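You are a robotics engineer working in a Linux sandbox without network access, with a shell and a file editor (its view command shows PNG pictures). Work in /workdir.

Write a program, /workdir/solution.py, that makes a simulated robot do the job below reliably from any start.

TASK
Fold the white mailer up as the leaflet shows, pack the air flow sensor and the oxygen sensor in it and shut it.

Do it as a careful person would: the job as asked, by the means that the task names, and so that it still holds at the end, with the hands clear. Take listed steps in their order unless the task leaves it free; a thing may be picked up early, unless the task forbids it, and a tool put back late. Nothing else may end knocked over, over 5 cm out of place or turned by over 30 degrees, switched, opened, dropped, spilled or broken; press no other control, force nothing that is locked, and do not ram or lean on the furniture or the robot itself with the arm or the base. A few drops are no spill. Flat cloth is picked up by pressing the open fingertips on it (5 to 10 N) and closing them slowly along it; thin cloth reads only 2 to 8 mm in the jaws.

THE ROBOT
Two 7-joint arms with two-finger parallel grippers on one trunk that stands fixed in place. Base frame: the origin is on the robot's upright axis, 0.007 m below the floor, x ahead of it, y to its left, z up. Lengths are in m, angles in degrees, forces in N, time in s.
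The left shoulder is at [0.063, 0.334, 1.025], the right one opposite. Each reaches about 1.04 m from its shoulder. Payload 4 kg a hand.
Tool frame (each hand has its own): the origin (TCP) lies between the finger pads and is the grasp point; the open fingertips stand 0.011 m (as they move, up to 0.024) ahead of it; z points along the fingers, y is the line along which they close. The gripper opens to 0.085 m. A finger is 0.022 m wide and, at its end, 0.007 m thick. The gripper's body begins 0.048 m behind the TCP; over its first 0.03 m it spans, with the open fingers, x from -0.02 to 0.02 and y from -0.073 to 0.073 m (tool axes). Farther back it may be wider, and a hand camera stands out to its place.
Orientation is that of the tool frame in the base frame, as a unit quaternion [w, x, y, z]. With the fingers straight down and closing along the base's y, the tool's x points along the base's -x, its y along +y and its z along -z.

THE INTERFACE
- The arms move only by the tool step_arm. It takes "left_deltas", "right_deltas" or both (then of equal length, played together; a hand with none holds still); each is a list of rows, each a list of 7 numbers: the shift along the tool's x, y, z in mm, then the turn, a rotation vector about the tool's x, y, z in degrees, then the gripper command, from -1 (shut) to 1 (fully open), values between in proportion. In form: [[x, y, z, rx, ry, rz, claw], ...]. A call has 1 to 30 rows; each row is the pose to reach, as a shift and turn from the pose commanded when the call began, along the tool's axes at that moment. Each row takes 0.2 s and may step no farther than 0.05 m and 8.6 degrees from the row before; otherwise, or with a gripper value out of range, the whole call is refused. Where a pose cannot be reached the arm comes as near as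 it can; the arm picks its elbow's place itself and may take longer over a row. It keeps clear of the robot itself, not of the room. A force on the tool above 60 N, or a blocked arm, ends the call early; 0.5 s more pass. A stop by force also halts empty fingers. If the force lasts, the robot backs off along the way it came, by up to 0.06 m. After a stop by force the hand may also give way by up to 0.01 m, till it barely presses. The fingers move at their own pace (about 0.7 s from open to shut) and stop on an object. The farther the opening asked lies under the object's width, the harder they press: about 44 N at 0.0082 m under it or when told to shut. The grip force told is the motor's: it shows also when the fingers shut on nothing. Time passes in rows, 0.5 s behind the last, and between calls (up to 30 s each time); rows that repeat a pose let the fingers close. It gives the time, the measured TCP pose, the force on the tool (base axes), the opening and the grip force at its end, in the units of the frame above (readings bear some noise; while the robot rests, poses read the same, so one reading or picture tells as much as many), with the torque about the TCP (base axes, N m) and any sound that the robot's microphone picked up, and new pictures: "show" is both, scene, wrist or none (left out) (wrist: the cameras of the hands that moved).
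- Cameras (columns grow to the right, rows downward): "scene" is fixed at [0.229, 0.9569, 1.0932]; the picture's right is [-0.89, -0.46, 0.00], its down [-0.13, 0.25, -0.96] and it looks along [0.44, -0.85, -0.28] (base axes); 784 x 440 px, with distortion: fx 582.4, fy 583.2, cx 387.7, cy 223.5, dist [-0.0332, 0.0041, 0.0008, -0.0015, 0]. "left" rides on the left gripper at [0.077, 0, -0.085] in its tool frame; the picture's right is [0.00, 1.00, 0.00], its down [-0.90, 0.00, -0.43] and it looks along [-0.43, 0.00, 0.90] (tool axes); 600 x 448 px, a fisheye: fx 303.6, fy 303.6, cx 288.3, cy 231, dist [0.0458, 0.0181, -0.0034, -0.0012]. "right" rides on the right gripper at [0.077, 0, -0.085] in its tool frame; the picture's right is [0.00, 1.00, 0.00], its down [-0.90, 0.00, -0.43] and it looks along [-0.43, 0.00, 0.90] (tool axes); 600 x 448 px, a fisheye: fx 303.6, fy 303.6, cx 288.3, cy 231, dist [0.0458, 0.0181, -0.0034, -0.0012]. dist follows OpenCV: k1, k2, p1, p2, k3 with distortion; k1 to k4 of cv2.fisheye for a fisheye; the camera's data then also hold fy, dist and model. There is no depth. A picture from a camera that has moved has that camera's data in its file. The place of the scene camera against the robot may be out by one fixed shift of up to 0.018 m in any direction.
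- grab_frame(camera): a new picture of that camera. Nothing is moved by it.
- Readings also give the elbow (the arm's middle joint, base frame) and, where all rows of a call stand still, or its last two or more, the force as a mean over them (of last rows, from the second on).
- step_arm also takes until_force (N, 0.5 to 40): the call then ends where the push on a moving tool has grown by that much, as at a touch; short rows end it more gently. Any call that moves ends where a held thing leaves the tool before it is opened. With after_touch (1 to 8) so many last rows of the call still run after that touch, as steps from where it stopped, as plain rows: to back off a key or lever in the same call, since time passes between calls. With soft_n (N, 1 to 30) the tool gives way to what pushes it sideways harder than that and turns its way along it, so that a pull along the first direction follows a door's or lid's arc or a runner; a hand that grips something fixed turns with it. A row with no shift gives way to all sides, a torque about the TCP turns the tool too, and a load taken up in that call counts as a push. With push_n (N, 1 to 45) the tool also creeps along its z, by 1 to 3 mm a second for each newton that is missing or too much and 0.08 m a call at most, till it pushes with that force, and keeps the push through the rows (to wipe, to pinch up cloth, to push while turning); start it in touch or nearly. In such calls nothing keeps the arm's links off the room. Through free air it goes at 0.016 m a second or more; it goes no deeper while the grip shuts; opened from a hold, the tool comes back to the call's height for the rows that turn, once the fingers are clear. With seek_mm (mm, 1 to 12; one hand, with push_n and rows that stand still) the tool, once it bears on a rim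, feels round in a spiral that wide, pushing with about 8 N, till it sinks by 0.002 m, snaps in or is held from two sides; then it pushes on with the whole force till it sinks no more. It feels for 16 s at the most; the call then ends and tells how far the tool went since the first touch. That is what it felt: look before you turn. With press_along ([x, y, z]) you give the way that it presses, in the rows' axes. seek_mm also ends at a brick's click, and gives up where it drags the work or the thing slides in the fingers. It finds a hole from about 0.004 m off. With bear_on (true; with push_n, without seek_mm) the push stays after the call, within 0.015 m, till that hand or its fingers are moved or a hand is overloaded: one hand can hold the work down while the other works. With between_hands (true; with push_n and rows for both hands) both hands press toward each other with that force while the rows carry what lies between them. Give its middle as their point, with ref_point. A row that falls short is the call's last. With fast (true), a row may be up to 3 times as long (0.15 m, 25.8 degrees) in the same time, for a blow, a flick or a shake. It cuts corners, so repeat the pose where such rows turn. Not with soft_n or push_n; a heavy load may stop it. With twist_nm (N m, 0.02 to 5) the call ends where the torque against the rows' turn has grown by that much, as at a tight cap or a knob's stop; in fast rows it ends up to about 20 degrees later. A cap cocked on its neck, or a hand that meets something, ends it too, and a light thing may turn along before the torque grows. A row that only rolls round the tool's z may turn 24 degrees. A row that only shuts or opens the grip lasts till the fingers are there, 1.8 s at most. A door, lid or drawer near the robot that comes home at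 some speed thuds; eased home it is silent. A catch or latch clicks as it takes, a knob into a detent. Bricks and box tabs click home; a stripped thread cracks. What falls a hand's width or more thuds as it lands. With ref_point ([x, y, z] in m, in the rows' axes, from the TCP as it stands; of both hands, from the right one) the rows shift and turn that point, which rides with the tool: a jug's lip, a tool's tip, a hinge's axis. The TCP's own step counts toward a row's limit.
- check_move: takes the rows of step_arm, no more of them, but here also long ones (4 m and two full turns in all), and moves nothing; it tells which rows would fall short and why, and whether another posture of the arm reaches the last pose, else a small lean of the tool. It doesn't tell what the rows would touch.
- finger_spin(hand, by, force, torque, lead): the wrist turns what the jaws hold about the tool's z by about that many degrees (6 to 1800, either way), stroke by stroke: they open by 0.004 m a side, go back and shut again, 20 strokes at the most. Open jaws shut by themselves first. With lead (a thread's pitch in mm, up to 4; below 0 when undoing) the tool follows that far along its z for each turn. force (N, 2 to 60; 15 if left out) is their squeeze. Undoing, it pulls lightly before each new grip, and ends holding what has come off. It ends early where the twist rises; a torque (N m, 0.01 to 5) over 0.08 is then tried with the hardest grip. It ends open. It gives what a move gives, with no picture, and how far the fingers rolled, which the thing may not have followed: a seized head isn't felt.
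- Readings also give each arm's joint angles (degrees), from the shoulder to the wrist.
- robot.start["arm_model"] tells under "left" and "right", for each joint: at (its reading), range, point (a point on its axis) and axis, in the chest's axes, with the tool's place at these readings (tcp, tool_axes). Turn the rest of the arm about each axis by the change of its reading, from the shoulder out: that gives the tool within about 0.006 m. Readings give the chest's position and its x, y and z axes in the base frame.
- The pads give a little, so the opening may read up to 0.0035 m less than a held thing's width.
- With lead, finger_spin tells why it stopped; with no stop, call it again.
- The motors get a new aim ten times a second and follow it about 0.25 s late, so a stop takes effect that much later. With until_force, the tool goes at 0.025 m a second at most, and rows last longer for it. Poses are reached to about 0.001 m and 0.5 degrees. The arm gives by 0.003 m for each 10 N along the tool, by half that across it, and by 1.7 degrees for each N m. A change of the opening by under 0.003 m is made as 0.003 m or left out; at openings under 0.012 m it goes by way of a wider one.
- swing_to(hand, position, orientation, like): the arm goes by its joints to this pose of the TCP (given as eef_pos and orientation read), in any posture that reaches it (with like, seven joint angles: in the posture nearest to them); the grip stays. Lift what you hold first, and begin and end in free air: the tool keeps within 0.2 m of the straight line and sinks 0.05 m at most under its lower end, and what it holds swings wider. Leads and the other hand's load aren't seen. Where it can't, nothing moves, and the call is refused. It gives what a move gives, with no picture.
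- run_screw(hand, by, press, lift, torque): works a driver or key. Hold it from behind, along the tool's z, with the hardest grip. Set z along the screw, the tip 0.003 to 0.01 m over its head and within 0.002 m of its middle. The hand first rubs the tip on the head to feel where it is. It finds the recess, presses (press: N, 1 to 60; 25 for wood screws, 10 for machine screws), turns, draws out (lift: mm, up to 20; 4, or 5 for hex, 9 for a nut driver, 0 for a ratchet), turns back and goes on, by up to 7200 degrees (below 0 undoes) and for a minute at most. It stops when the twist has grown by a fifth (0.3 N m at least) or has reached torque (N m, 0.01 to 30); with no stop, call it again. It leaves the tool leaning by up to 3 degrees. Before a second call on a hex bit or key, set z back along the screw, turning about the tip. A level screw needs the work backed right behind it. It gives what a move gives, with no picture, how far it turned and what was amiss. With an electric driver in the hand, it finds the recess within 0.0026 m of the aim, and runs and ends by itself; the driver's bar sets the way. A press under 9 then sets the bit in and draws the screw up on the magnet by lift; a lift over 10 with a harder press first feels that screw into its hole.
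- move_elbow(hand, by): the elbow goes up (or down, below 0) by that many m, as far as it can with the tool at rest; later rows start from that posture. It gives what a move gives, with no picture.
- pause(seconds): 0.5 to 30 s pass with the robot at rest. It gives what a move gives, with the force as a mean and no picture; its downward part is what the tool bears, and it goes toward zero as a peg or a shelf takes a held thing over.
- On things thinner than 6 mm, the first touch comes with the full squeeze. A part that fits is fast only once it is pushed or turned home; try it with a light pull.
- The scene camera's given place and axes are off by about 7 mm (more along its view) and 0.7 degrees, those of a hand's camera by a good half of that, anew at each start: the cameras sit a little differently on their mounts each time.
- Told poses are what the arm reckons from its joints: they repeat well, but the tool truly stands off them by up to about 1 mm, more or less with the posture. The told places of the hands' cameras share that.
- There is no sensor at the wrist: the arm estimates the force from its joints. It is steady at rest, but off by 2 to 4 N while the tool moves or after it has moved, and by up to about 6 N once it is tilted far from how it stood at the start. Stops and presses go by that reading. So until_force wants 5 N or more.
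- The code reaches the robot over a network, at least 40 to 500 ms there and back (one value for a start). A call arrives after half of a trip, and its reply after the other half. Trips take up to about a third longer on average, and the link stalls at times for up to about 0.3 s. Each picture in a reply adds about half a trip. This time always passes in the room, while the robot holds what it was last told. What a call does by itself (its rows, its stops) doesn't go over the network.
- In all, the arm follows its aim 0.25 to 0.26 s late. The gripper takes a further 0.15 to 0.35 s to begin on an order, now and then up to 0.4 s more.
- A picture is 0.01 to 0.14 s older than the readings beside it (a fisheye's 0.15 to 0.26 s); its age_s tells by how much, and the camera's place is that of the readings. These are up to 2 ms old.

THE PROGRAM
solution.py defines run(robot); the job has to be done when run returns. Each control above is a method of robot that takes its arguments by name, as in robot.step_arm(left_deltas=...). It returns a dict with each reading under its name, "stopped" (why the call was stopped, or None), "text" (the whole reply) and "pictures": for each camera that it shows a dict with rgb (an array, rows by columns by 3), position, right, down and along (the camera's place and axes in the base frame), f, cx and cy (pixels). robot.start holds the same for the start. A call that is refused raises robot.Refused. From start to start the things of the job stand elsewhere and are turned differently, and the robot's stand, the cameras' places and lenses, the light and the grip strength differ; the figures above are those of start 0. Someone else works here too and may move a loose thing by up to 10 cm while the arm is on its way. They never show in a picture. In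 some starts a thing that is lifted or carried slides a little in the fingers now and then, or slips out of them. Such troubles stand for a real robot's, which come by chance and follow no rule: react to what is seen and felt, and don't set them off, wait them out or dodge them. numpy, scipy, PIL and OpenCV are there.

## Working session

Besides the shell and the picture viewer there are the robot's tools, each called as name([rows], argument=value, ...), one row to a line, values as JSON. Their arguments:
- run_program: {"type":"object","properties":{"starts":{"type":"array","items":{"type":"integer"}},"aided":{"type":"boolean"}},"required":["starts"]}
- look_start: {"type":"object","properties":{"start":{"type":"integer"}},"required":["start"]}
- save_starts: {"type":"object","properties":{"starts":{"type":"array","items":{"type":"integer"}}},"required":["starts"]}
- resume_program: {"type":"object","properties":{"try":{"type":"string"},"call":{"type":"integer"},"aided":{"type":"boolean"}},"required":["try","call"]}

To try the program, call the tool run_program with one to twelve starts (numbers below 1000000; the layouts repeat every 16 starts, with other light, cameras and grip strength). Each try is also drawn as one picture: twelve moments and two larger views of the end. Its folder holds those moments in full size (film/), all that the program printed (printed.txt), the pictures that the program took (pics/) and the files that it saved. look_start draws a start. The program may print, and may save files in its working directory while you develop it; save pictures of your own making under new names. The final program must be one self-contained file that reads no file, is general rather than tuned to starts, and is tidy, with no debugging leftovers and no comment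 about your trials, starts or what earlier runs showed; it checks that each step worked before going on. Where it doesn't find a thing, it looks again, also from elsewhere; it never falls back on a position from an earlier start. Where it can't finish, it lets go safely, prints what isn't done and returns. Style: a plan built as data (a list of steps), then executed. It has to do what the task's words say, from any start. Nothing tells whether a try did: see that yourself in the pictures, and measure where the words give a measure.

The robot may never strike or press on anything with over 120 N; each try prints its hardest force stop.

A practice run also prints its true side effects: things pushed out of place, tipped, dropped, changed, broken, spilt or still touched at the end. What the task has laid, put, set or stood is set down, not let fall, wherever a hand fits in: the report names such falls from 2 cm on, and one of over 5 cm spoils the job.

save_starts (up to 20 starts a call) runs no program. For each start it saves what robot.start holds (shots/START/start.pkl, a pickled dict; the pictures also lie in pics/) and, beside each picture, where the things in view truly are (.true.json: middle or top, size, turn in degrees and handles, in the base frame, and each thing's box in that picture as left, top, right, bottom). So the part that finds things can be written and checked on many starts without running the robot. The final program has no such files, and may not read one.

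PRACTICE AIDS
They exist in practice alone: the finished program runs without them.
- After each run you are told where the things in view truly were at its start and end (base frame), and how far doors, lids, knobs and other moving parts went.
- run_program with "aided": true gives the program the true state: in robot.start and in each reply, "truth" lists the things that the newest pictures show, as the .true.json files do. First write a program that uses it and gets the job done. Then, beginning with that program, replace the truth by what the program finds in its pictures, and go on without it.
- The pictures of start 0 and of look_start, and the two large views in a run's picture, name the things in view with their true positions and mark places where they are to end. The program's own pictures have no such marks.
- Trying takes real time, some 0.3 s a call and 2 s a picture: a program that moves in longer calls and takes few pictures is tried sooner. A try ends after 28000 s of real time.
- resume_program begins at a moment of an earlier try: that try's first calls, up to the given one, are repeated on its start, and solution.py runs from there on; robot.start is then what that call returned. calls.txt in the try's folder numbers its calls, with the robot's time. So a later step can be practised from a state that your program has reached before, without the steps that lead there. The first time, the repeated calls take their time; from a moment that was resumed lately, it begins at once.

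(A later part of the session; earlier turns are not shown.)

```bash
cd /workdir && ls -la . dev runs && cat mk.sh && cat dev/p1_motion.py dev/p2_mailer.py dev/dbg.py
```

```text
.:
total 52
drwxr-xr-x  9 agent agent  4096 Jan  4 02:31 .
drwxr-xr-x 22 root  root   4096 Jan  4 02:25 ..
drwxr-xr-x  2 agent agent  4096 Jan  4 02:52 __pycache__
drwxr-xr-x  2 agent agent  4096 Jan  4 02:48 dev
-rwxr-xr-x  1 agent agent   104 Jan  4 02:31 mk.sh
drwxr-xr-x  2 agent agent  4096 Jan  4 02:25 pics
drwxr-xr-x 14 agent agent  4096 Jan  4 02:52 runs
drwxr-xr-x 18 agent agent  4096 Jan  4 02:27 shots
-rw-r--r--  1 agent agent 12261 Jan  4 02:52 solution.py
drwxr-xr-x  3 agent agent  4096 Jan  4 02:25 start0
drwxr-xr-x  2 agent agent  4096 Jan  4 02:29 tmp

dev:
total 52
drwxr-xr-x 2 agent agent 4096 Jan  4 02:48 .
drwxr-xr-x 9 agent agent 4096 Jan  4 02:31 ..
-rw-r--r-- 1 agent agent 1390 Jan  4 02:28 base0.py
-rw-r--r-- 1 agent agent  930 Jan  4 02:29 cam.py
-rw-r--r-- 1 agent agent 2658 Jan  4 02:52 dbg.py
-rw-r--r-- 1 agent agent  662 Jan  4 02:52 e1.py
-rw-r--r-- 1 agent agent 4639 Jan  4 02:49 geo.py
-rw-r--r-- 1 agent agent 2194 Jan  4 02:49 kin.py
-rw-r--r-- 1 agent agent  502 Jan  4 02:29 mont.py
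-rw-r--r-- 1 agent agent 6250 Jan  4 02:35 p1_motion.py
-rw-r--r-- 1 agent agent 2691 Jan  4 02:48 p2_mailer.py

runs:
total 56
drwxr-xr-x 14 agent agent 4096 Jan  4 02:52 .
drwxr-xr-x  9 agent agent 4096 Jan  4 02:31 ..
drwxr-xr-x  4 agent agent 4096 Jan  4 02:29 002_start9
drwxr-xr-x  4 agent agent 4096 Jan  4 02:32 003_start9
drwxr-xr-x  4 agent agent 4096 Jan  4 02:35 004_start9
drwxr-xr-x  4 agent agent 4096 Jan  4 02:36 005_start9
drwxr-xr-x  3 agent agent 4096 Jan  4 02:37 006_start9
drwxr-xr-x  3 agent agent 4096 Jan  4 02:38 007_start9
drwxr-xr-x  4 agent agent 4096 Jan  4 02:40 008_start9
drwxr-xr-x  4 agent agent 4096 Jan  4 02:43 009_start9
drwxr-xr-x  3 agent agent 4096 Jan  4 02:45 010_start9
drwxr-xr-x  4 agent agent 4096 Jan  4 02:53 011_start12
drwxr-xr-x  4 agent agent 4096 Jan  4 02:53 011_start2
drwxr-xr-x  4 agent agent 4096 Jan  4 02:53 011_start25
#!/bin/bash
cd /workdir; cat dev/p*.py dev/dbg.py "$@" > solution.py; python3 -m py_compile solution.py
import cv2
import numpy as np
from scipy import ndimage, optimize
from scipy.spatial.transform import Rotation

HANDS = ("left", "right")
X, Y, Z = np.eye(3)


# ---------------------------------------------------------------- geometry (mm, degrees)

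def sin(a):
    return np.sin(np.radians(a))


def cos(a):
    return np.cos(np.radians(a))


def wrap(a):
    return (a + 180.0) % 360.0 - 180.0


def heading(v):
    return float(np.degrees(np.arctan2(v[1], v[0])))


def unit(v):
    v = np.asarray(v, float)
    return v / np.linalg.norm(v, axis=-1, keepdims=True)


def frame(rot=None, at=(0, 0, 0)):
    pose = np.eye(4)
    if rot is not None:
        pose[:3, :3] = rot
    pose[:3, 3] = at
    return pose


def shift(x=0.0, y=0.0, z=0.0):
    return frame(at=(x, y, z))


def turn(axis, angle, through=(0, 0, 0)):
    rot = Rotation.from_rotvec(np.asarray(axis, float) * angle, degrees=True).as_matrix()
    return frame(rot, np.asarray(through, float) - rot @ through)


def apply(pose, points):
    return np.asarray(points, float) @ pose[:3, :3].T + pose[:3, 3]


def inv(pose):
    return frame(pose[:3, :3].T, -pose[:3, :3].T @ pose[:3, 3])


def rotvec(pose):
    return Rotation.from_matrix(pose[:3, :3]).as_rotvec(degrees=True)


def apart(a, b):
    """The distance and the angle between two poses."""
    step = inv(a) @ b
    return float(np.linalg.norm(step[:3, 3])), float(np.linalg.norm(rotvec(step)))


def blend(a, b, share):
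    step = inv(a) @ b
    return a @ shift(*step[:3, 3] * share) @ turn(rotvec(step), share)


def tip_reach(opening):
    """How far the fingertips stand ahead of the TCP."""
    return -33.0 + np.sqrt(57.5 ** 2 - (opening / 2 - 5.7) ** 2)


def upright(camera_side):
    """Fingers straight down, with the hand's camera toward that heading."""
    return turn(Z, camera_side) @ turn(X, 180)


def leaning(camera_side, *leans):
    """An upright hand whose wrist is then leant, for each (heading, angle), toward that heading."""
    pose = upright(camera_side)
    for toward, angle in leans:
        pose = turn((-sin(toward), cos(toward), 0), angle) @ pose
    return pose


def tips_at(point, attitude, opening=0.0, spot=(0, 0, 0)):
    """The TCP pose that brings a spot of the fingers (tool axes, from between the tips) to a point."""
    return shift(*point) @ attitude @ shift(-spot[0], -spot[1], -spot[2] - tip_reach(opening))


# ---------------------------------------------------------------- the arms

class Trouble(Exception):
    """A step did not come out as it should."""


class Arms:
    """Moves the hands through absolute poses and keeps the newest readings."""

    def __init__(self, robot):
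        self.robot = robot
        self.reading = robot.start
        self.aim = {hand: self.pose(hand) for hand in HANDS}
        self.jaws = {hand: min(self.opening(hand), 85.0) for hand in HANDS}

    def pose(self, hand):
        w, x, y, z = self.reading[hand + "_orientation"]
        return frame(Rotation.from_quat([x, y, z, w]).as_matrix(),
                     np.array(self.reading[hand + "_eef_pos"]) * 1000)

    def opening(self, hand):
        return self.reading[hand + "_opening"] * 1000

    def force(self, hand):
        return np.array(self.reading[hand + "_contact_force"])

    def joints(self, hand):
        return np.array(self.reading[hand + "_joint angles"])

    def rows(self, paths, speed, spin):
        """Cuts paths of equally many (pose, opening) stations into rows."""
        rows = {hand: [] for hand in paths}
        last = {hand: (self.aim[hand], self.jaws[hand]) for hand in paths}
        for stations in zip(*paths.values()):
            goal = {hand: s if isinstance(s, tuple) else (s, last[hand][1]) for hand, s in zip(paths, stations)}
            gaps = np.array([apart(last[hand][0], goal[hand][0]) for hand in paths])
            count = max(1, int(np.ceil((gaps / (speed * 0.2, spin * 0.2)).max() - 1e-6)))
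            for hand in paths:
                (a, jaw_a), (b, jaw_b) = last[hand], goal[hand]
                rows[hand] += [(blend(a, b, s), jaw_a + (jaw_b - jaw_a) * s) for s in np.arange(1, count + 1) / count]
            last = goal
        return rows

    def play(self, paths, speed=200.0, spin=40.0, **options):
        """Runs the hands along their paths together. Returns why it was stopped, or None."""
        rows = self.rows(paths, speed, spin)
        for first in range(0, len(next(iter(rows.values()))), 30):
            deltas = {}
            for hand in rows:
                steps = [(inv(self.aim[hand]) @ pose, jaw) for pose, jaw in rows[hand][first:first + 30]]
                deltas[hand + "_deltas"] = [[*map(float, step[:3, 3]), *map(float, rotvec(step)),
                                             float(np.clip(jaw / 42.5 - 1, -1, 1))] for step, jaw in steps]
            self.reading = self.robot.step_arm(**deltas, **options)
            stopped = self.reading["stopped"]
            for hand in rows:
                self.aim[hand], self.jaws[hand] = rows[hand][first:first + 30][-1]
                distance, angle = apart(self.aim[hand], self.pose(hand))
                if not stopped and (distance > 12 or angle > 4):
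                    stopped = f"the {hand} hand fell short"
            if stopped:
                for hand in rows:
                    self.aim[hand] = self.pose(hand)
                return stopped
        return None

    def move(self, hand, *path, **options):
        return self.play({hand: path}, **options)

    def swing(self, hand, pose, like=None):
        x, y, z, w = Rotation.from_matrix(pose[:3, :3]).as_quat()
        options = {} if like is None else {"like": [float(a) for a in like]}
        self.reading = self.robot.swing_to(hand=hand, position=[float(v) / 1000 for v in pose[:3, 3]],
                                           orientation=[float(v) for v in (w, x, y, z)], **options)
        self.aim[hand] = self.pose(hand)

    def bear(self, hand, force):
        """Presses straight down and keeps pressing while the other hand works."""
        down = [float(v) for v in -self.aim[hand][2, :3]]
        self.move(hand, self.aim[hand], self.aim[hand], push_n=force, press_along=down, bear_on=True)
        self.aim[hand] = self.pose(hand)


# ---------------------------------------------------------------- the mailer
# Its frame: origin in the middle of the floor panel, x to the right, y toward the lid, z up.

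CARD = 1.5            # half the card's thickness
HALF_DEPTH = 51.5     # from the middle to the creases of the front and back wall
HALF_WIDTH = 83.3     # from the middle to the creases of the side walls
HEIGHT = 58.2
RIM = 6.6             # the strip between a side's outer and inner wall
EAR_CREASE = 80.0
WING_CREASE = 72.3
LID_LENGTH = 99.6
SIDE = {"left": -1, "right": 1}


def cut_pattern():
    """Each panel's parent, a point on its crease, the crease's axis and the panel's flat outline."""
    def both(half):
        return half + [(-x, y) for x, y in reversed(half)]

    lid = HALF_DEPTH + HEIGHT
    flap = lid + LID_LENGTH
    rim = HALF_WIDTH + HEIGHT
    inner = rim + RIM
    ear = [(80, 55), (126, 55), (129.5, 58.5), (129.5, 93), (104, 107.5), (80, 109)]
    panels = {
        "floor": (None, None, None, both([(HALF_WIDTH, -HALF_DEPTH), (HALF_WIDTH, HALF_DEPTH)])),
        "front": ("floor", (0, -HALF_DEPTH, 0), -X,
                  both([(80, -HALF_DEPTH), (80, -111), (10.5, -111), (8.5, -104.5), (3.5, -100.5)])),
        "back": ("floor", (0, HALF_DEPTH, 0), X, both([(80, HALF_DEPTH), (80, lid)])),
        "lid": ("back", (0, lid, 0), X, both([(WING_CREASE, lid), (WING_CREASE, flap)])),
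        "flap": ("lid", (0, flap, 0), X, both([(68, flap), (68, 238), (65.5, 249), (59, 257), (48, 260)])),
    }
    for side, s in SIDE.items():
        for name, parent, crease, outline in (
                ("front ear", "front", EAR_CREASE, [(x, -y) for x, y in ear]),
                ("back ear", "back", EAR_CREASE, ear),
                ("outer", "floor", HALF_WIDTH, [(HALF_WIDTH, -53), (rim, -53), (rim, 53), (HALF_WIDTH, 53)]),
                ("rim", side + " outer", rim, [(rim, -49), (inner, -49), (inner, 49), (rim, 49)]),
                ("inner", side + " rim", inner, [(inner, -49), (204.5, -46), (204.5, 46), (inner, 49)]),
                ("wing", "lid", WING_CREASE, [(WING_CREASE, 111), (83, 113), (94, 120), (108, 135), (121, 155),
                                              (121, 186), (WING_CREASE, 202)])):
            panels[f"{side} {name}"] = (parent, (s * crease, 0, 0), -s * Y, [(s * x, y) for x, y in outline])
    return panels


PANELS = cut_pattern()


def panel_pose(name, angles):
    """What carries a panel's flat outline to its place, with the creases folded by these angles."""
    parent, through, axis, _ = PANELS[name]
    if parent is None:
        return np.eye(4)
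    return panel_pose(parent, angles) @ turn(axis, angles.get(name, 0.0), through)
import pickle, json, time
np.set_printoptions(precision=1, suppress=True, linewidth=200)
SHORT = {'front wall':'F','back wall':'B','left front ear':'eLF','right front ear':'eRF','left back ear':'eLB','right back ear':'eRB','left outer wall':'Lo','left wall top':'Lt','left inner wall':'Li','right outer wall':'Ro','right wall top':'Rt','right inner wall':'Ri','lid':'lid','left lid wing':'wL','right lid wing':'wR','tuck flap':'tuck'}
def tr(r): return {t['name']: t for t in (r.get('truth') or [])}
LONG = {'front wall':'front','back wall':'back','tuck flap':'flap','lid':'lid'}
for _s in ('left','right'):
    LONG.update({_s+' front ear':_s+' front ear',_s+' back ear':_s+' back ear',_s+' outer wall':_s+' outer',_s+' wall top':_s+' rim',_s+' inner wall':_s+' inner',_s+' lid wing':_s+' wing'})
def true_named(r):
    t = tr(r)
    return {s: t['white mailer ' + n]['now'] for n, s in LONG.items() if 'white mailer ' + n in t}
def true_box(r):
    t = tr(r); m = t['white mailer']; ang = true_named(r)
    A = [np.zeros(3)]; W = [np.array(m['centre']) * 1000]
    for n, s in LONG.items():
        if s not in ang: continue
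        chain = s; ok = True
        while PANELS[chain][0] != 'floor':
            chain = PANELS[chain][0]; ok &= chain in ang
        if not ok: continue
        p = np.array(PANELS[s][1], float)
        if 'ear' in s: p[1] = 81.3 if 'back' in s else -81.3
        if 'wing' in s: p[1] = 157.9
        A.append(apply(panel_pose(s, ang), p)); W.append(np.array(t['white mailer ' + n]['pivot']) * 1000)
    A = np.array(A); W = np.array(W); a = A - A.mean(0); w = W - W.mean(0)
    yaw = np.degrees(np.arctan2((a[:, 0] * w[:, 1] - a[:, 1] * w[:, 0]).sum(), (a[:, :2] * w[:, :2]).sum())) if len(A) > 3 else m['yaw']
    return shift(*W.mean(0)) @ turn(Z, yaw) @ shift(*-A.mean(0))
def true_angles(r):
    t = tr(r)
    return {s: t['white mailer ' + n]['now'] for n, s in SHORT.items() if 'white mailer ' + n in t}
def state(r):
    t = tr(r); m = t.get('white mailer')
    B = true_box(r) if m else None
    return (f"box {B[:3, 3]} {heading(B[:, 0]):.1f} t{m['tilt']} " if m else '') + ' '.join(f'{k}={v:.0f}' for k, v in true_angles(r).items() if abs(v) > 0.6)
KNOWN = ('time_s', 'left_', 'right_', 'chest', 'left joints allow', 'right joints allow')
def extra(r): return ' | '.join(l for l in r['text'].split('\n') if not l.startswith(KNOWN)).replace("the force on the tool changed by as much as was asked; the commanded pose now lies on the row's line, as far along as the tool got", 'touch')
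def say(tag, a):
    r = a.reading
    print(f"{tag}: t={r['time_s']} L{a.force('left')} R{a.force('right')} {state(r)} {extra(r)}")
```

```bash
cd /workdir && cat dev/geo.py dev/kin.py dev/cam.py dev/mont.py; cat shots/0/pics/000_scene.true.json
```

```text
import glob, sys
for _f in sorted(glob.glob('/workdir/dev/p*.py')): exec(open(_f).read())
exec(open('/workdir/dev/dbg.py').read())
sys.path.insert(0,'/workdir/dev')
import cam
from scipy.spatial import ConvexHull, cKDTree
from functools import lru_cache
def _prism(yz, hx): return np.array([(s*hx,y,z) for y,z in yz for s in (-1,1)])
def _disc(c,r,n=8): return [(c[0]+r*cos(a),c[1]+r*sin(a)) for a in np.arange(n)*360/n]
@lru_cache(None)
def grip_parts(w):
    zf=tip_reach(w)-44.5; yf=w/2+7.5
    th=np.degrees(np.arctan2(37,44)-np.arctan2(yf-13.2,zf+77.5))
    d=(30.6+31.5*cos(th)+4.1*sin(th),-83.5+31.5*sin(th)-4.1*cos(th))
    f={'pad':_prism([(w/2,zf+7),(w/2+8,zf+7),(w/2+8,zf+44.5),(w/2,zf+44.5)],11),
       'follower':_prism(_disc((yf,zf),6)+_disc((yf+18,zf-6.5),6)+[(w/2+12,zf+16),(w/2+3,zf+16)],13.5),
       'spring':_prism(_disc((yf,zf),6)+_disc((13.2,-77.5),6),19.5),
       'coupler':_prism(_disc(d,6)+_disc((yf+18,zf-6.5),6),13.5),
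       'driver':_prism(_disc(d,6)+_disc((30.6,-83.5),7),13.5)}
    P={}
    for k,v in f.items(): P[k+'+']=v; P[k+'-']=v*(1,-1,1)
    cyl=lambda r,z0,z1:np.array([(x,y,z) for x,y in _disc((0,0),r,12) for z in (z0,z1)])
    P['base']=np.vstack([cyl(37.5,-142,-105),_prism([(-42,-95),(42,-95),(-42,-76),(42,-76),(20,-65),(-20,-65)],28)])
    P['wrist']=cyl(44,-142,-350)
    P['vision']=np.array([(x,y,z) for x in (30,70) for y in (-45,45) for z in (-168,-142)],float)
    P['camera']=apply(shift(77,0,-85)@turn(Y,-25.5),[(x,y,z) for x in (-13,13) for y in (-13,13) for z in (-33,0)])
    P['rear']=np.array([(x,y,z) for x in (-35,-55) for y in (-13,13) for z in (-133,-98)],float)
    P['bracket']=np.array([(x,y,z+dz) for x,z in ((30,-125),(75,-103)) for y in (-6,6) for dz in (-4,4)],float)
    return P
def _samp(v,step):
    h=ConvexHull(v); out=[]
    for t in h.simplices:
        a,b,c=v[t]; n=int(max(np.linalg.norm(b-a),np.linalg.norm(c-a),np.linalg.norm(c-b))/step)+1
        i,j=np.mgrid[0:n+1,0:n+1]; m=i+j<=n
        out.append(a+np.outer(i[m]/n,b-a)+np.outer(j[m]/n,c-a))
    p=np.vstack(out); _,k=np.unique(np.round(p/(step*.7)),axis=0,return_index=True)
    return np.vstack([p[k],v])
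@lru_cache(None)
def grip_pts(w):
    P=grip_parts(w); S={k:_samp(v,2.5 if k[:3] in('pad','fol') else 4 if k not in ('wrist','vision') else 8) for k,v in P.items()}
    return np.vstack(list(S.values())), np.array([k for k,v in S.items() for _ in v])
def poly_dist(q,poly):
    poly=np.array(poly,float); a=poly; b=np.roll(poly,-1,0); e=b-a
    t=np.clip(((q[:,None,:2]-a)*e).sum(-1)/(e*e).sum(-1),0,1)
    d=np.linalg.norm(q[:,None,:2]-a-t[...,None]*e,axis=-1).min(1)
    x,y=q[:,0:1],q[:,1:2]
    ins=((((a[:,1]>y)!=(b[:,1]>y))&(x<e[:,0]*(y-a[:,1])/(e[:,1]+1e-12)+a[:,0])).sum(1)%2)==1
    dz=np.abs(q[:,2])-CARD
    return np.where(ins,np.where(dz<0,-d,dz),np.hypot(d,np.maximum(dz,0)))
def clear(T,w,angles,lim=12):
    pts,lab=grip_pts(int(round(w))); p=apply(T,pts); out=[]
    for n in PANELS:
        q=apply(inv(panel_pose(n,angles)),p); m=np.abs(q[:,2])<lim+2
        if not m.any(): continue
        d=poly_dist(q[m],PANELS[n][3]); l=lab[m]; pad=np.char.startswith(l,'pad')
        for mm in (pad,~pad):
            if mm.any():
                k=np.argmin(np.where(mm,d,1e9))
                if d[k]<lim: out.append(f'{n}/{l[k]}:{d[k]:.0f}')
    k=np.argmin(p[:,2])
    if p[k,2]+CARD<lim: out.append(f'table/{lab[k]}:{p[k,2]+CARD:.0f}')
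    return ' '.join(out)
def hands_gap(T1,w1,T2,w2):
    p1,l1=grip_pts(int(round(w1))); p2,l2=grip_pts(int(round(w2)))
    d,i=cKDTree(apply(T1,p1)).query(apply(T2,p2[::3]),distance_upper_bound=80); k=np.argmin(d)
    return f'{l1[i[k]]}/{l2[::3][k]}:{d[k]:.0f}' if d[k]<80 else 'far'
def draw(hands,angles,views=((0,90),(-90,0),(0,0),(-60,30)),size=400,scale=1.0,centre=(0,20,70)):
    ims=[]
    for az,el in views:
        if el==90: az=-90
        f=np.array([cos(az)*cos(el),sin(az)*cos(el),sin(el)]); r=np.array([-sin(az),cos(az),0]); u=np.cross(f,r)
        im=np.full((size,size,3),255,np.uint8)
        pr=lambda P:np.round(np.c_[size/2+(P-centre)@r*scale,size/2-(P-centre)@u*scale]).astype(np.int32)
        for n in PANELS:
            P=apply(panel_pose(n,angles),[(x,y,0) for x,y in PANELS[n][3]])
            o=im.copy(); cv2.fillPoly(o,[pr(P)],(150,200,220)); im=cv2.addWeighted(im,.7,o,.3,0); cv2.polylines(im,[pr(P)],True,(0,0,0),1)
        for (T,w),col in zip(hands,((200,0,0),(0,0,200),(0,150,0),(150,0,150))):
            for v in grip_parts(int(round(w))).values(): cv2.polylines(im,[cv2.convexHull(pr(apply(T,v)))],True,col,1)
        ims.append(im)
    return np.hstack(ims)
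exec(open('/workdir/dev/kin.py').read())
def _rod(a,t):
    t=np.radians(t); K=np.array([[0,-a[2],a[1]],[a[2],0,-a[0]],[-a[1],a[0],0]])
    return np.eye(3)+np.sin(t)*K+(1-np.cos(t))*K@K
class Chain:
    def __init__(s, model):
        s.at=np.array(model['at']); s.lim=np.array(model['range']); s.pt=np.array(model['point'])*1000+(0,0,1025); s.ax=unit(model['axis'])
        s.tool=frame(Rotation.from_matrix(np.array(model['tool_axes']).T).as_matrix(), np.array(model['tcp'])*1000+(0,0,1025))
    def fk(s,q):
        R=np.eye(3); p=np.zeros(3); pts=[]; axs=[]
        for i in range(7):
            pts.append(R@s.pt[i]+p); axs.append(R@s.ax[i])
            r=_rod(s.ax[i],q[i]-s.at[i]); p=p+R@(s.pt[i]-r@s.pt[i]); R=R@r
        return frame(R,p)@s.tool,np.array(pts),np.array(axs)
    def ik(s,T,q,it=15):
        q=np.array(q,float); mid=s.lim.mean(1); half=np.ptp(s.lim,axis=1)/2
        for k in range(it):
            F,p,a=s.fk(q); e=np.r_[(T[:3,3]-F[:3,3])/300,np.radians(F[:3,:3]@rotvec(inv(F)@T))]
            if np.linalg.norm(e)<2e-3 and k>1: break
            J=np.vstack([np.cross(a,F[:3,3]-p).T/300,a.T]); u=(q-mid)/half
            W=np.diag(1/(1+30*u**40)); Ji=W@J.T@np.linalg.inv(J@W@J.T+1e-4*np.eye(6))
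            up=np.r_[np.cross(a[:3],p[3]-p[:3])[:,2],0,0,0,0]/400
            d=Ji@e+(np.eye(7)-np.linalg.pinv(J)@J)@(-0.15*u**9+0.02*up)*(k<2)
            d*=min(1,.3/np.abs(d).max()); q=np.clip(q+np.degrees(d),s.lim[:,0],s.lim[:,1])
        return q,apart(s.fk(q)[0],T)
_s=pickle.load(open('/workdir/shots/9/start.pkl','rb'))
CH={h:Chain(_s['arm_model'][h]) for h in HANDS}
HOMEQ=[0,25,-35,80,15,80,142]
def follow(hand,poses,q=HOMEQ,names=None,quiet=False):
    c=CH[hand]; q=np.array(q,float); ok=True
    for k,T in enumerate(poses):
        T0=c.fk(q)[0]; d,a=apart(T0,T); n=int(max(d/30,a/8))+1; worst=0; m=999
        for i in range(n):
            q,e=c.ik(blend(T0,T,(i+1)/n),q); worst=max(worst,e[0],e[1]*3); m=min(m,(q-c.lim[:,0]).min(),(c.lim[:,1]-q).min())
        ok&=worst<2
        if not quiet: print(hand,names[k] if names else k,np.round(q).astype(int),f'margin {m:.0f}','wrist',np.round(c.fk(q)[1][5]).astype(int),'FAIL %.0f'%worst if worst>2 else '')
    return q if not quiet else (q,ok)
import numpy as np, cv2, json
def project(c, P):
    P=np.asarray(P,float)-np.asarray(c['position'])
    x=P@np.asarray(c['right']); y=P@np.asarray(c['down']); z=P@np.asarray(c['along'])
    k=c['dist']
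    if c['model']=='fisheye':
        r=np.hypot(x,y)+1e-12; t=np.arctan2(r,z); t2=t*t
        d=t*(1+t2*(k[0]+t2*(k[1]+t2*(k[2]+t2*k[3]))))
        u,v=x*d/r,y*d/r
    else:
        a,b=x/z,y/z; r2=a*a+b*b; g=1+r2*(k[0]+r2*(k[1]+r2*k[4]))
        u=a*g+2*k[2]*a*b+k[3]*(r2+2*a*a); v=b*g+k[2]*(r2+2*b*b)+2*k[3]*a*b
    return np.stack([c['f']*u+c['cx'],c['fy']*v+c['cy']],-1)
def rect(c,o,ex,ey,xr,yr,res):
    xs=np.arange(xr[0],xr[1],res); ys=np.arange(yr[1],yr[0],-res)
    P=o+xs[None,:,None]*ex+ys[:,None,None]*ey
    uv=project(c,P).astype(np.float32)
    return cv2.remap(c['rgb'],uv[...,0],uv[...,1],cv2.INTER_CUBIC)
def load(f):
    c=json.load(open(f[:-4]+'.json')); c['rgb']=cv2.imread(f)[...,::-1].copy(); return c
import sys
from PIL import Image
def mont(files, out, n=3, scale=1.0):
    ims=[Image.open(f).convert('RGB') for f in files]
    ims=[i.resize((int(i.width*scale),int(i.height*scale)),Image.LANCZOS) for i in ims]
    w=max(i.width for i in ims); h=max(i.height for i in ims)
    im=Image.new('RGB',(w*n,h*((len(ims)+n-1)//n)))
    for k,i in enumerate(ims): im.paste(i,((k%n)*w,(k//n)*h))
    im.save(out)
if __name__=='__main__':
    mont(sys.argv[4:],sys.argv[1],int(sys.argv[2]),float(sys.argv[3]))
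{"time_s": 0.0, "things": [{"name": "white mailer", "centre": [0.538, 0.216, 0.749], "size": [0.166, 0.103, 0.003], "yaw": -48.0, "tilt": 0, "foot_top_z": [0.747, 0.75], "box": [385, 257, 489, 306]}, {"name": "air flow sensor", "centre": [0.629, -0.16, 0.756], "size": [0.092, 0.048, 0.019], "yaw": 28.0, "tilt": 2, "foot_top_z": [0.745, 0.768], "box": [442, 200, 487, 214]}, {"name": "white mailer inside", "top": [0.541, 0.219, 0.75], "size": [0.122, 0.076], "yaw": -48.0}, {"name": "oxygen sensor", "centre": [0.621, 0.55, 0.758], "size": [0.096, 0.025, 0.022], "yaw": -50.0, "tilt": 0, "foot_top_z": [0.747, 0.769], "box": [222, 336, 247, 393]}, {"name": "white mailer front wall", "centre": [0.478, 0.162, 0.749], "moves": "turns", "axis": [-0.67, 0.74, 0.0], "pivot": [0.5, 0.181, 0.749], "now": 0.0, "shut_open": [90.0, 0.0], "box": [448, 254, 526, 297]}, {"name": "white mailer right front ear", "centre": [0.548, 0.087, 0.749], "handles": [[0.563, 0.077, 0.749]], "moves": "turns", "axis": [-0.74, -0.67, 0.0], "pivot": [0.532, 0.102, 0.749], "now": -0.0, "shut_open": [90.0, 0.0], "box": [440, 246, 479, 258]}, {"name": "white mailer left inner wall", "centre": [0.419, 0.346, 0.749], "handles": [[0.405, 0.362, 0.749]], "moves": "turns", "axis": [0.74, 0.67, 0.0], "pivot": [0.438, 0.325, 0.749], "now": -0.0, "shut_open": [90.0, 0.0], "box": [435, 318, 527, 351]}, {"name": "white mailer left wall top", "centre": [0.44, 0.323, 0.749], "moves": "turns", "axis": [0.74, 0.67, 0.0], "pivot": [0.442, 0.32, 0.749], "now": -0.0, "shut_open": [90.0, 0.0], "box": [434, 316, 508, 328]}, {"name": "white mailer left back ear", "centre": [0.527, 0.345, 0.749], "handles": [[0.513, 0.355, 0.749]], "moves": "turns", "axis": [0.74, 0.67, 0.0], "pivot": [0.544, 0.33, 0.749], "now": 0.0, "shut_open":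 [90.0, 0.0], "box": [376, 305, 424, 326]}, {"name": "white mailer left outer wall", "centre": [0.462, 0.299, 0.749], "moves": "turns", "axis": [0.74, 0.67, 0.0], "pivot": [0.481, 0.277, 0.749], "now": -0.0, "shut_open": [90.0, 0.0], "box": [417, 297, 509, 327]}, {"name": "white mailer left front ear", "centre": [0.41, 0.238, 0.749], "handles": [[0.402, 0.253, 0.749]], "moves": "turns", "axis": [0.74, 0.67, 0.0], "pivot": [0.424, 0.22, 0.749], "now": -0.0, "shut_open": [90.0, 0.0], "box": [490, 292, 531, 311]}, {"name": "white mailer left lid wing", "centre": [0.593, 0.392, 0.749], "handles": [[0.587, 0.414, 0.749]], "moves": "turns", "axis": [0.74, 0.67, 0.0], "pivot": [0.606, 0.376, 0.749], "now": 0.0, "shut_open": [90.0, 0.0], "box": [302, 307, 371, 332]}, {"name": "white mailer right outer wall", "centre": [0.614, 0.133, 0.749], "moves": "turns", "axis": [-0.74, -0.67, 0.0], "pivot": [0.594, 0.154, 0.749], "now": -0.0, "shut_open": [90.0, 0.0], "box": [376, 245, 446, 264]}, {"name": "white mailer right wall top", "centre": [0.635, 0.109, 0.749], "moves": "turns", "axis": [-0.74, -0.67, 0.0], "pivot": [0.633, 0.112, 0.749], "now": -0.0, "shut_open": [90.0, 0.0], "box": [378, 244, 433, 250]}, {"name": "white mailer back wall", "centre": [0.597, 0.27, 0.749], "moves": "turns", "axis": [0.67, -0.74, 0.0], "pivot": [0.576, 0.251, 0.749], "now": -0.0, "shut_open": [90.0, 0.0], "box": [350, 264, 416, 311]}, {"name": "white mailer right inner wall", "centre": [0.657, 0.086, 0.749], "handles": [[0.671, 0.07, 0.749]], "moves": "turns", "axis": [-0.74, -0.67, 0.0], "pivot": [0.638, 0.107, 0.749], "now": -0.0, "shut_open": [90.0, 0.0], "box": [372, 235, 431, 250]}]}
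```

View /workdir/start0/pics/000_scene.png

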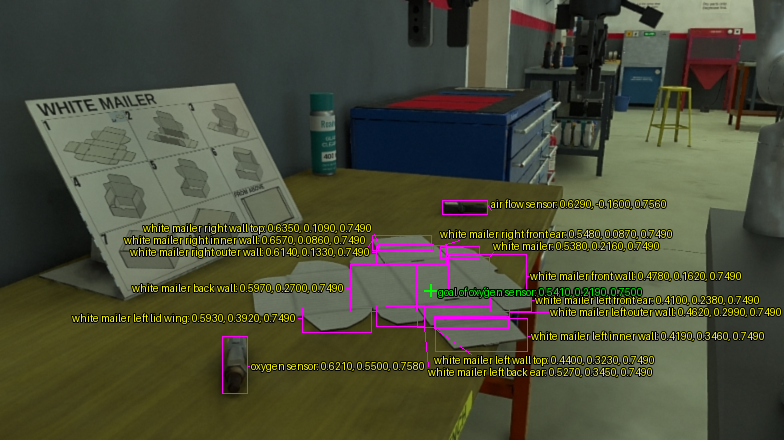

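```bash
cd /workdir && ls tmp runs/002_start9/pics runs/003_start9/pics; python3 dev/mont.py tmp/m.png 4 0.5 $(for i in $(seq 0 15); do echo shots/$i/pics/000_scene.png; done); cat dev/e1.py dev/base0.py
```

```text
runs/002_start9/pics:
000_left.json
000_left.png
000_right.json
000_right.png
000_scene.json
000_scene.png
004_left.json
004_left.png
006_left.json
006_left.png
008_left.json
008_left.png
011_left.json
011_left.png
013_left.json
013_left.png
015_left.json
015_left.png
018_left.json
018_left.png
018_scene.json
018_scene.png
019_left.json
019_left.png
019_scene.json
019_scene.png
020_left.json
020_left.png
020_scene.json
020_scene.png

runs/003_start9/pics:
000_left.json
000_left.png
000_right.json
000_right.png
000_scene.json
000_scene.png
019_left.json
019_left.png
023_scene.json
023_scene.png

tmp:
a.py
all_left0.png
all_left1.png
all_right0.png
all_right1.png
all_scene0.png
all_scene1.png
leaf.png
m.png
def run(robot):
    a = Arms(robot)
    B = true_box(a.reading)
    h = 'left' if B[1, 3] > 0 else 'right'; o = 'right' if h == 'left' else 'left'
    c = B[:3, 3]; U = upright(180)
    a.play({o: [shift(450, -SIDE[o] * 420, 1000) @ U] * 2, h: [tips_at(c + (0, 0, 120), U, 85), tips_at(c + (0, 0, 10), U, 85)]})
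    a.move(h, tips_at(c + (0, 0, -10), U, 85), until_force=6); say('touch', a)
    a.move(h, *[a.aim[h]] * 4, shift(-50, 0, 0) @ a.aim[h], push_n=15, speed=50); say('drag', a); print(a.pose(h)[:3, 3]); a.aim[h] = a.pose(h)
    a.move(h, *[a.aim[h]] * 2, a.aim[h] @ turn(Z, 15), push_n=15, spin=20); say('turn', a); print(a.reading[h + '_ft_torque'])
import numpy as np, cv2, time, os, pickle
from scipy.spatial.transform import Rotation as Rot, Slerp

def quat_to_R(q):
    return Rot.from_quat([q[1], q[2], q[3], q[0]]).as_matrix()
def Rx(a): return Rot.from_euler('x', a, degrees=True).as_matrix()
def Ry(a): return Rot.from_euler('y', a, degrees=True).as_matrix()
def Rz(a): return Rot.from_euler('z', a, degrees=True).as_matrix()
DOWN = np.diag([-1., 1., -1.])
class Bot:
    def __init__(s, robot):
        s.r = robot; s.last = robot.start
        s.cmd = {h: s.meas(h) for h in ('left', 'right')}
        s.claw = {h: np.clip(s.last[h + '_opening'] / 0.085 * 2 - 1, -1, 1) for h in ('left', 'right')}
    def meas(s, h):
        return np.array(s.last[h + '_eef_pos']), quat_to_R(s.last[h + '_orientation'])
    def move(s, h, p, R, claw=None, show=None, step=0.04, **kw):
        p0, R0 = s.cmd[h]; p = np.array(p, float)
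        if claw is not None: s.claw[h] = claw
        rv = Rot.from_matrix(R0.T @ R).as_rotvec(degrees=True)
        n = max(1, int(np.ceil(max(np.linalg.norm(p - p0) / step, np.linalg.norm(rv) / 8))))
        rows = [list(R0.T @ (p - p0) * 1000 * (i + 1) / n) + list(rv * (i + 1) / n) + [float(s.claw[h])] for i in range(n)]
        if show: kw['show'] = show
        s.last = s.r.step_arm(**{h + '_deltas': rows}, **kw)
        s.cmd[h] = (p, R) if not s.last['stopped'] else s.meas(h)
        return s.last
```

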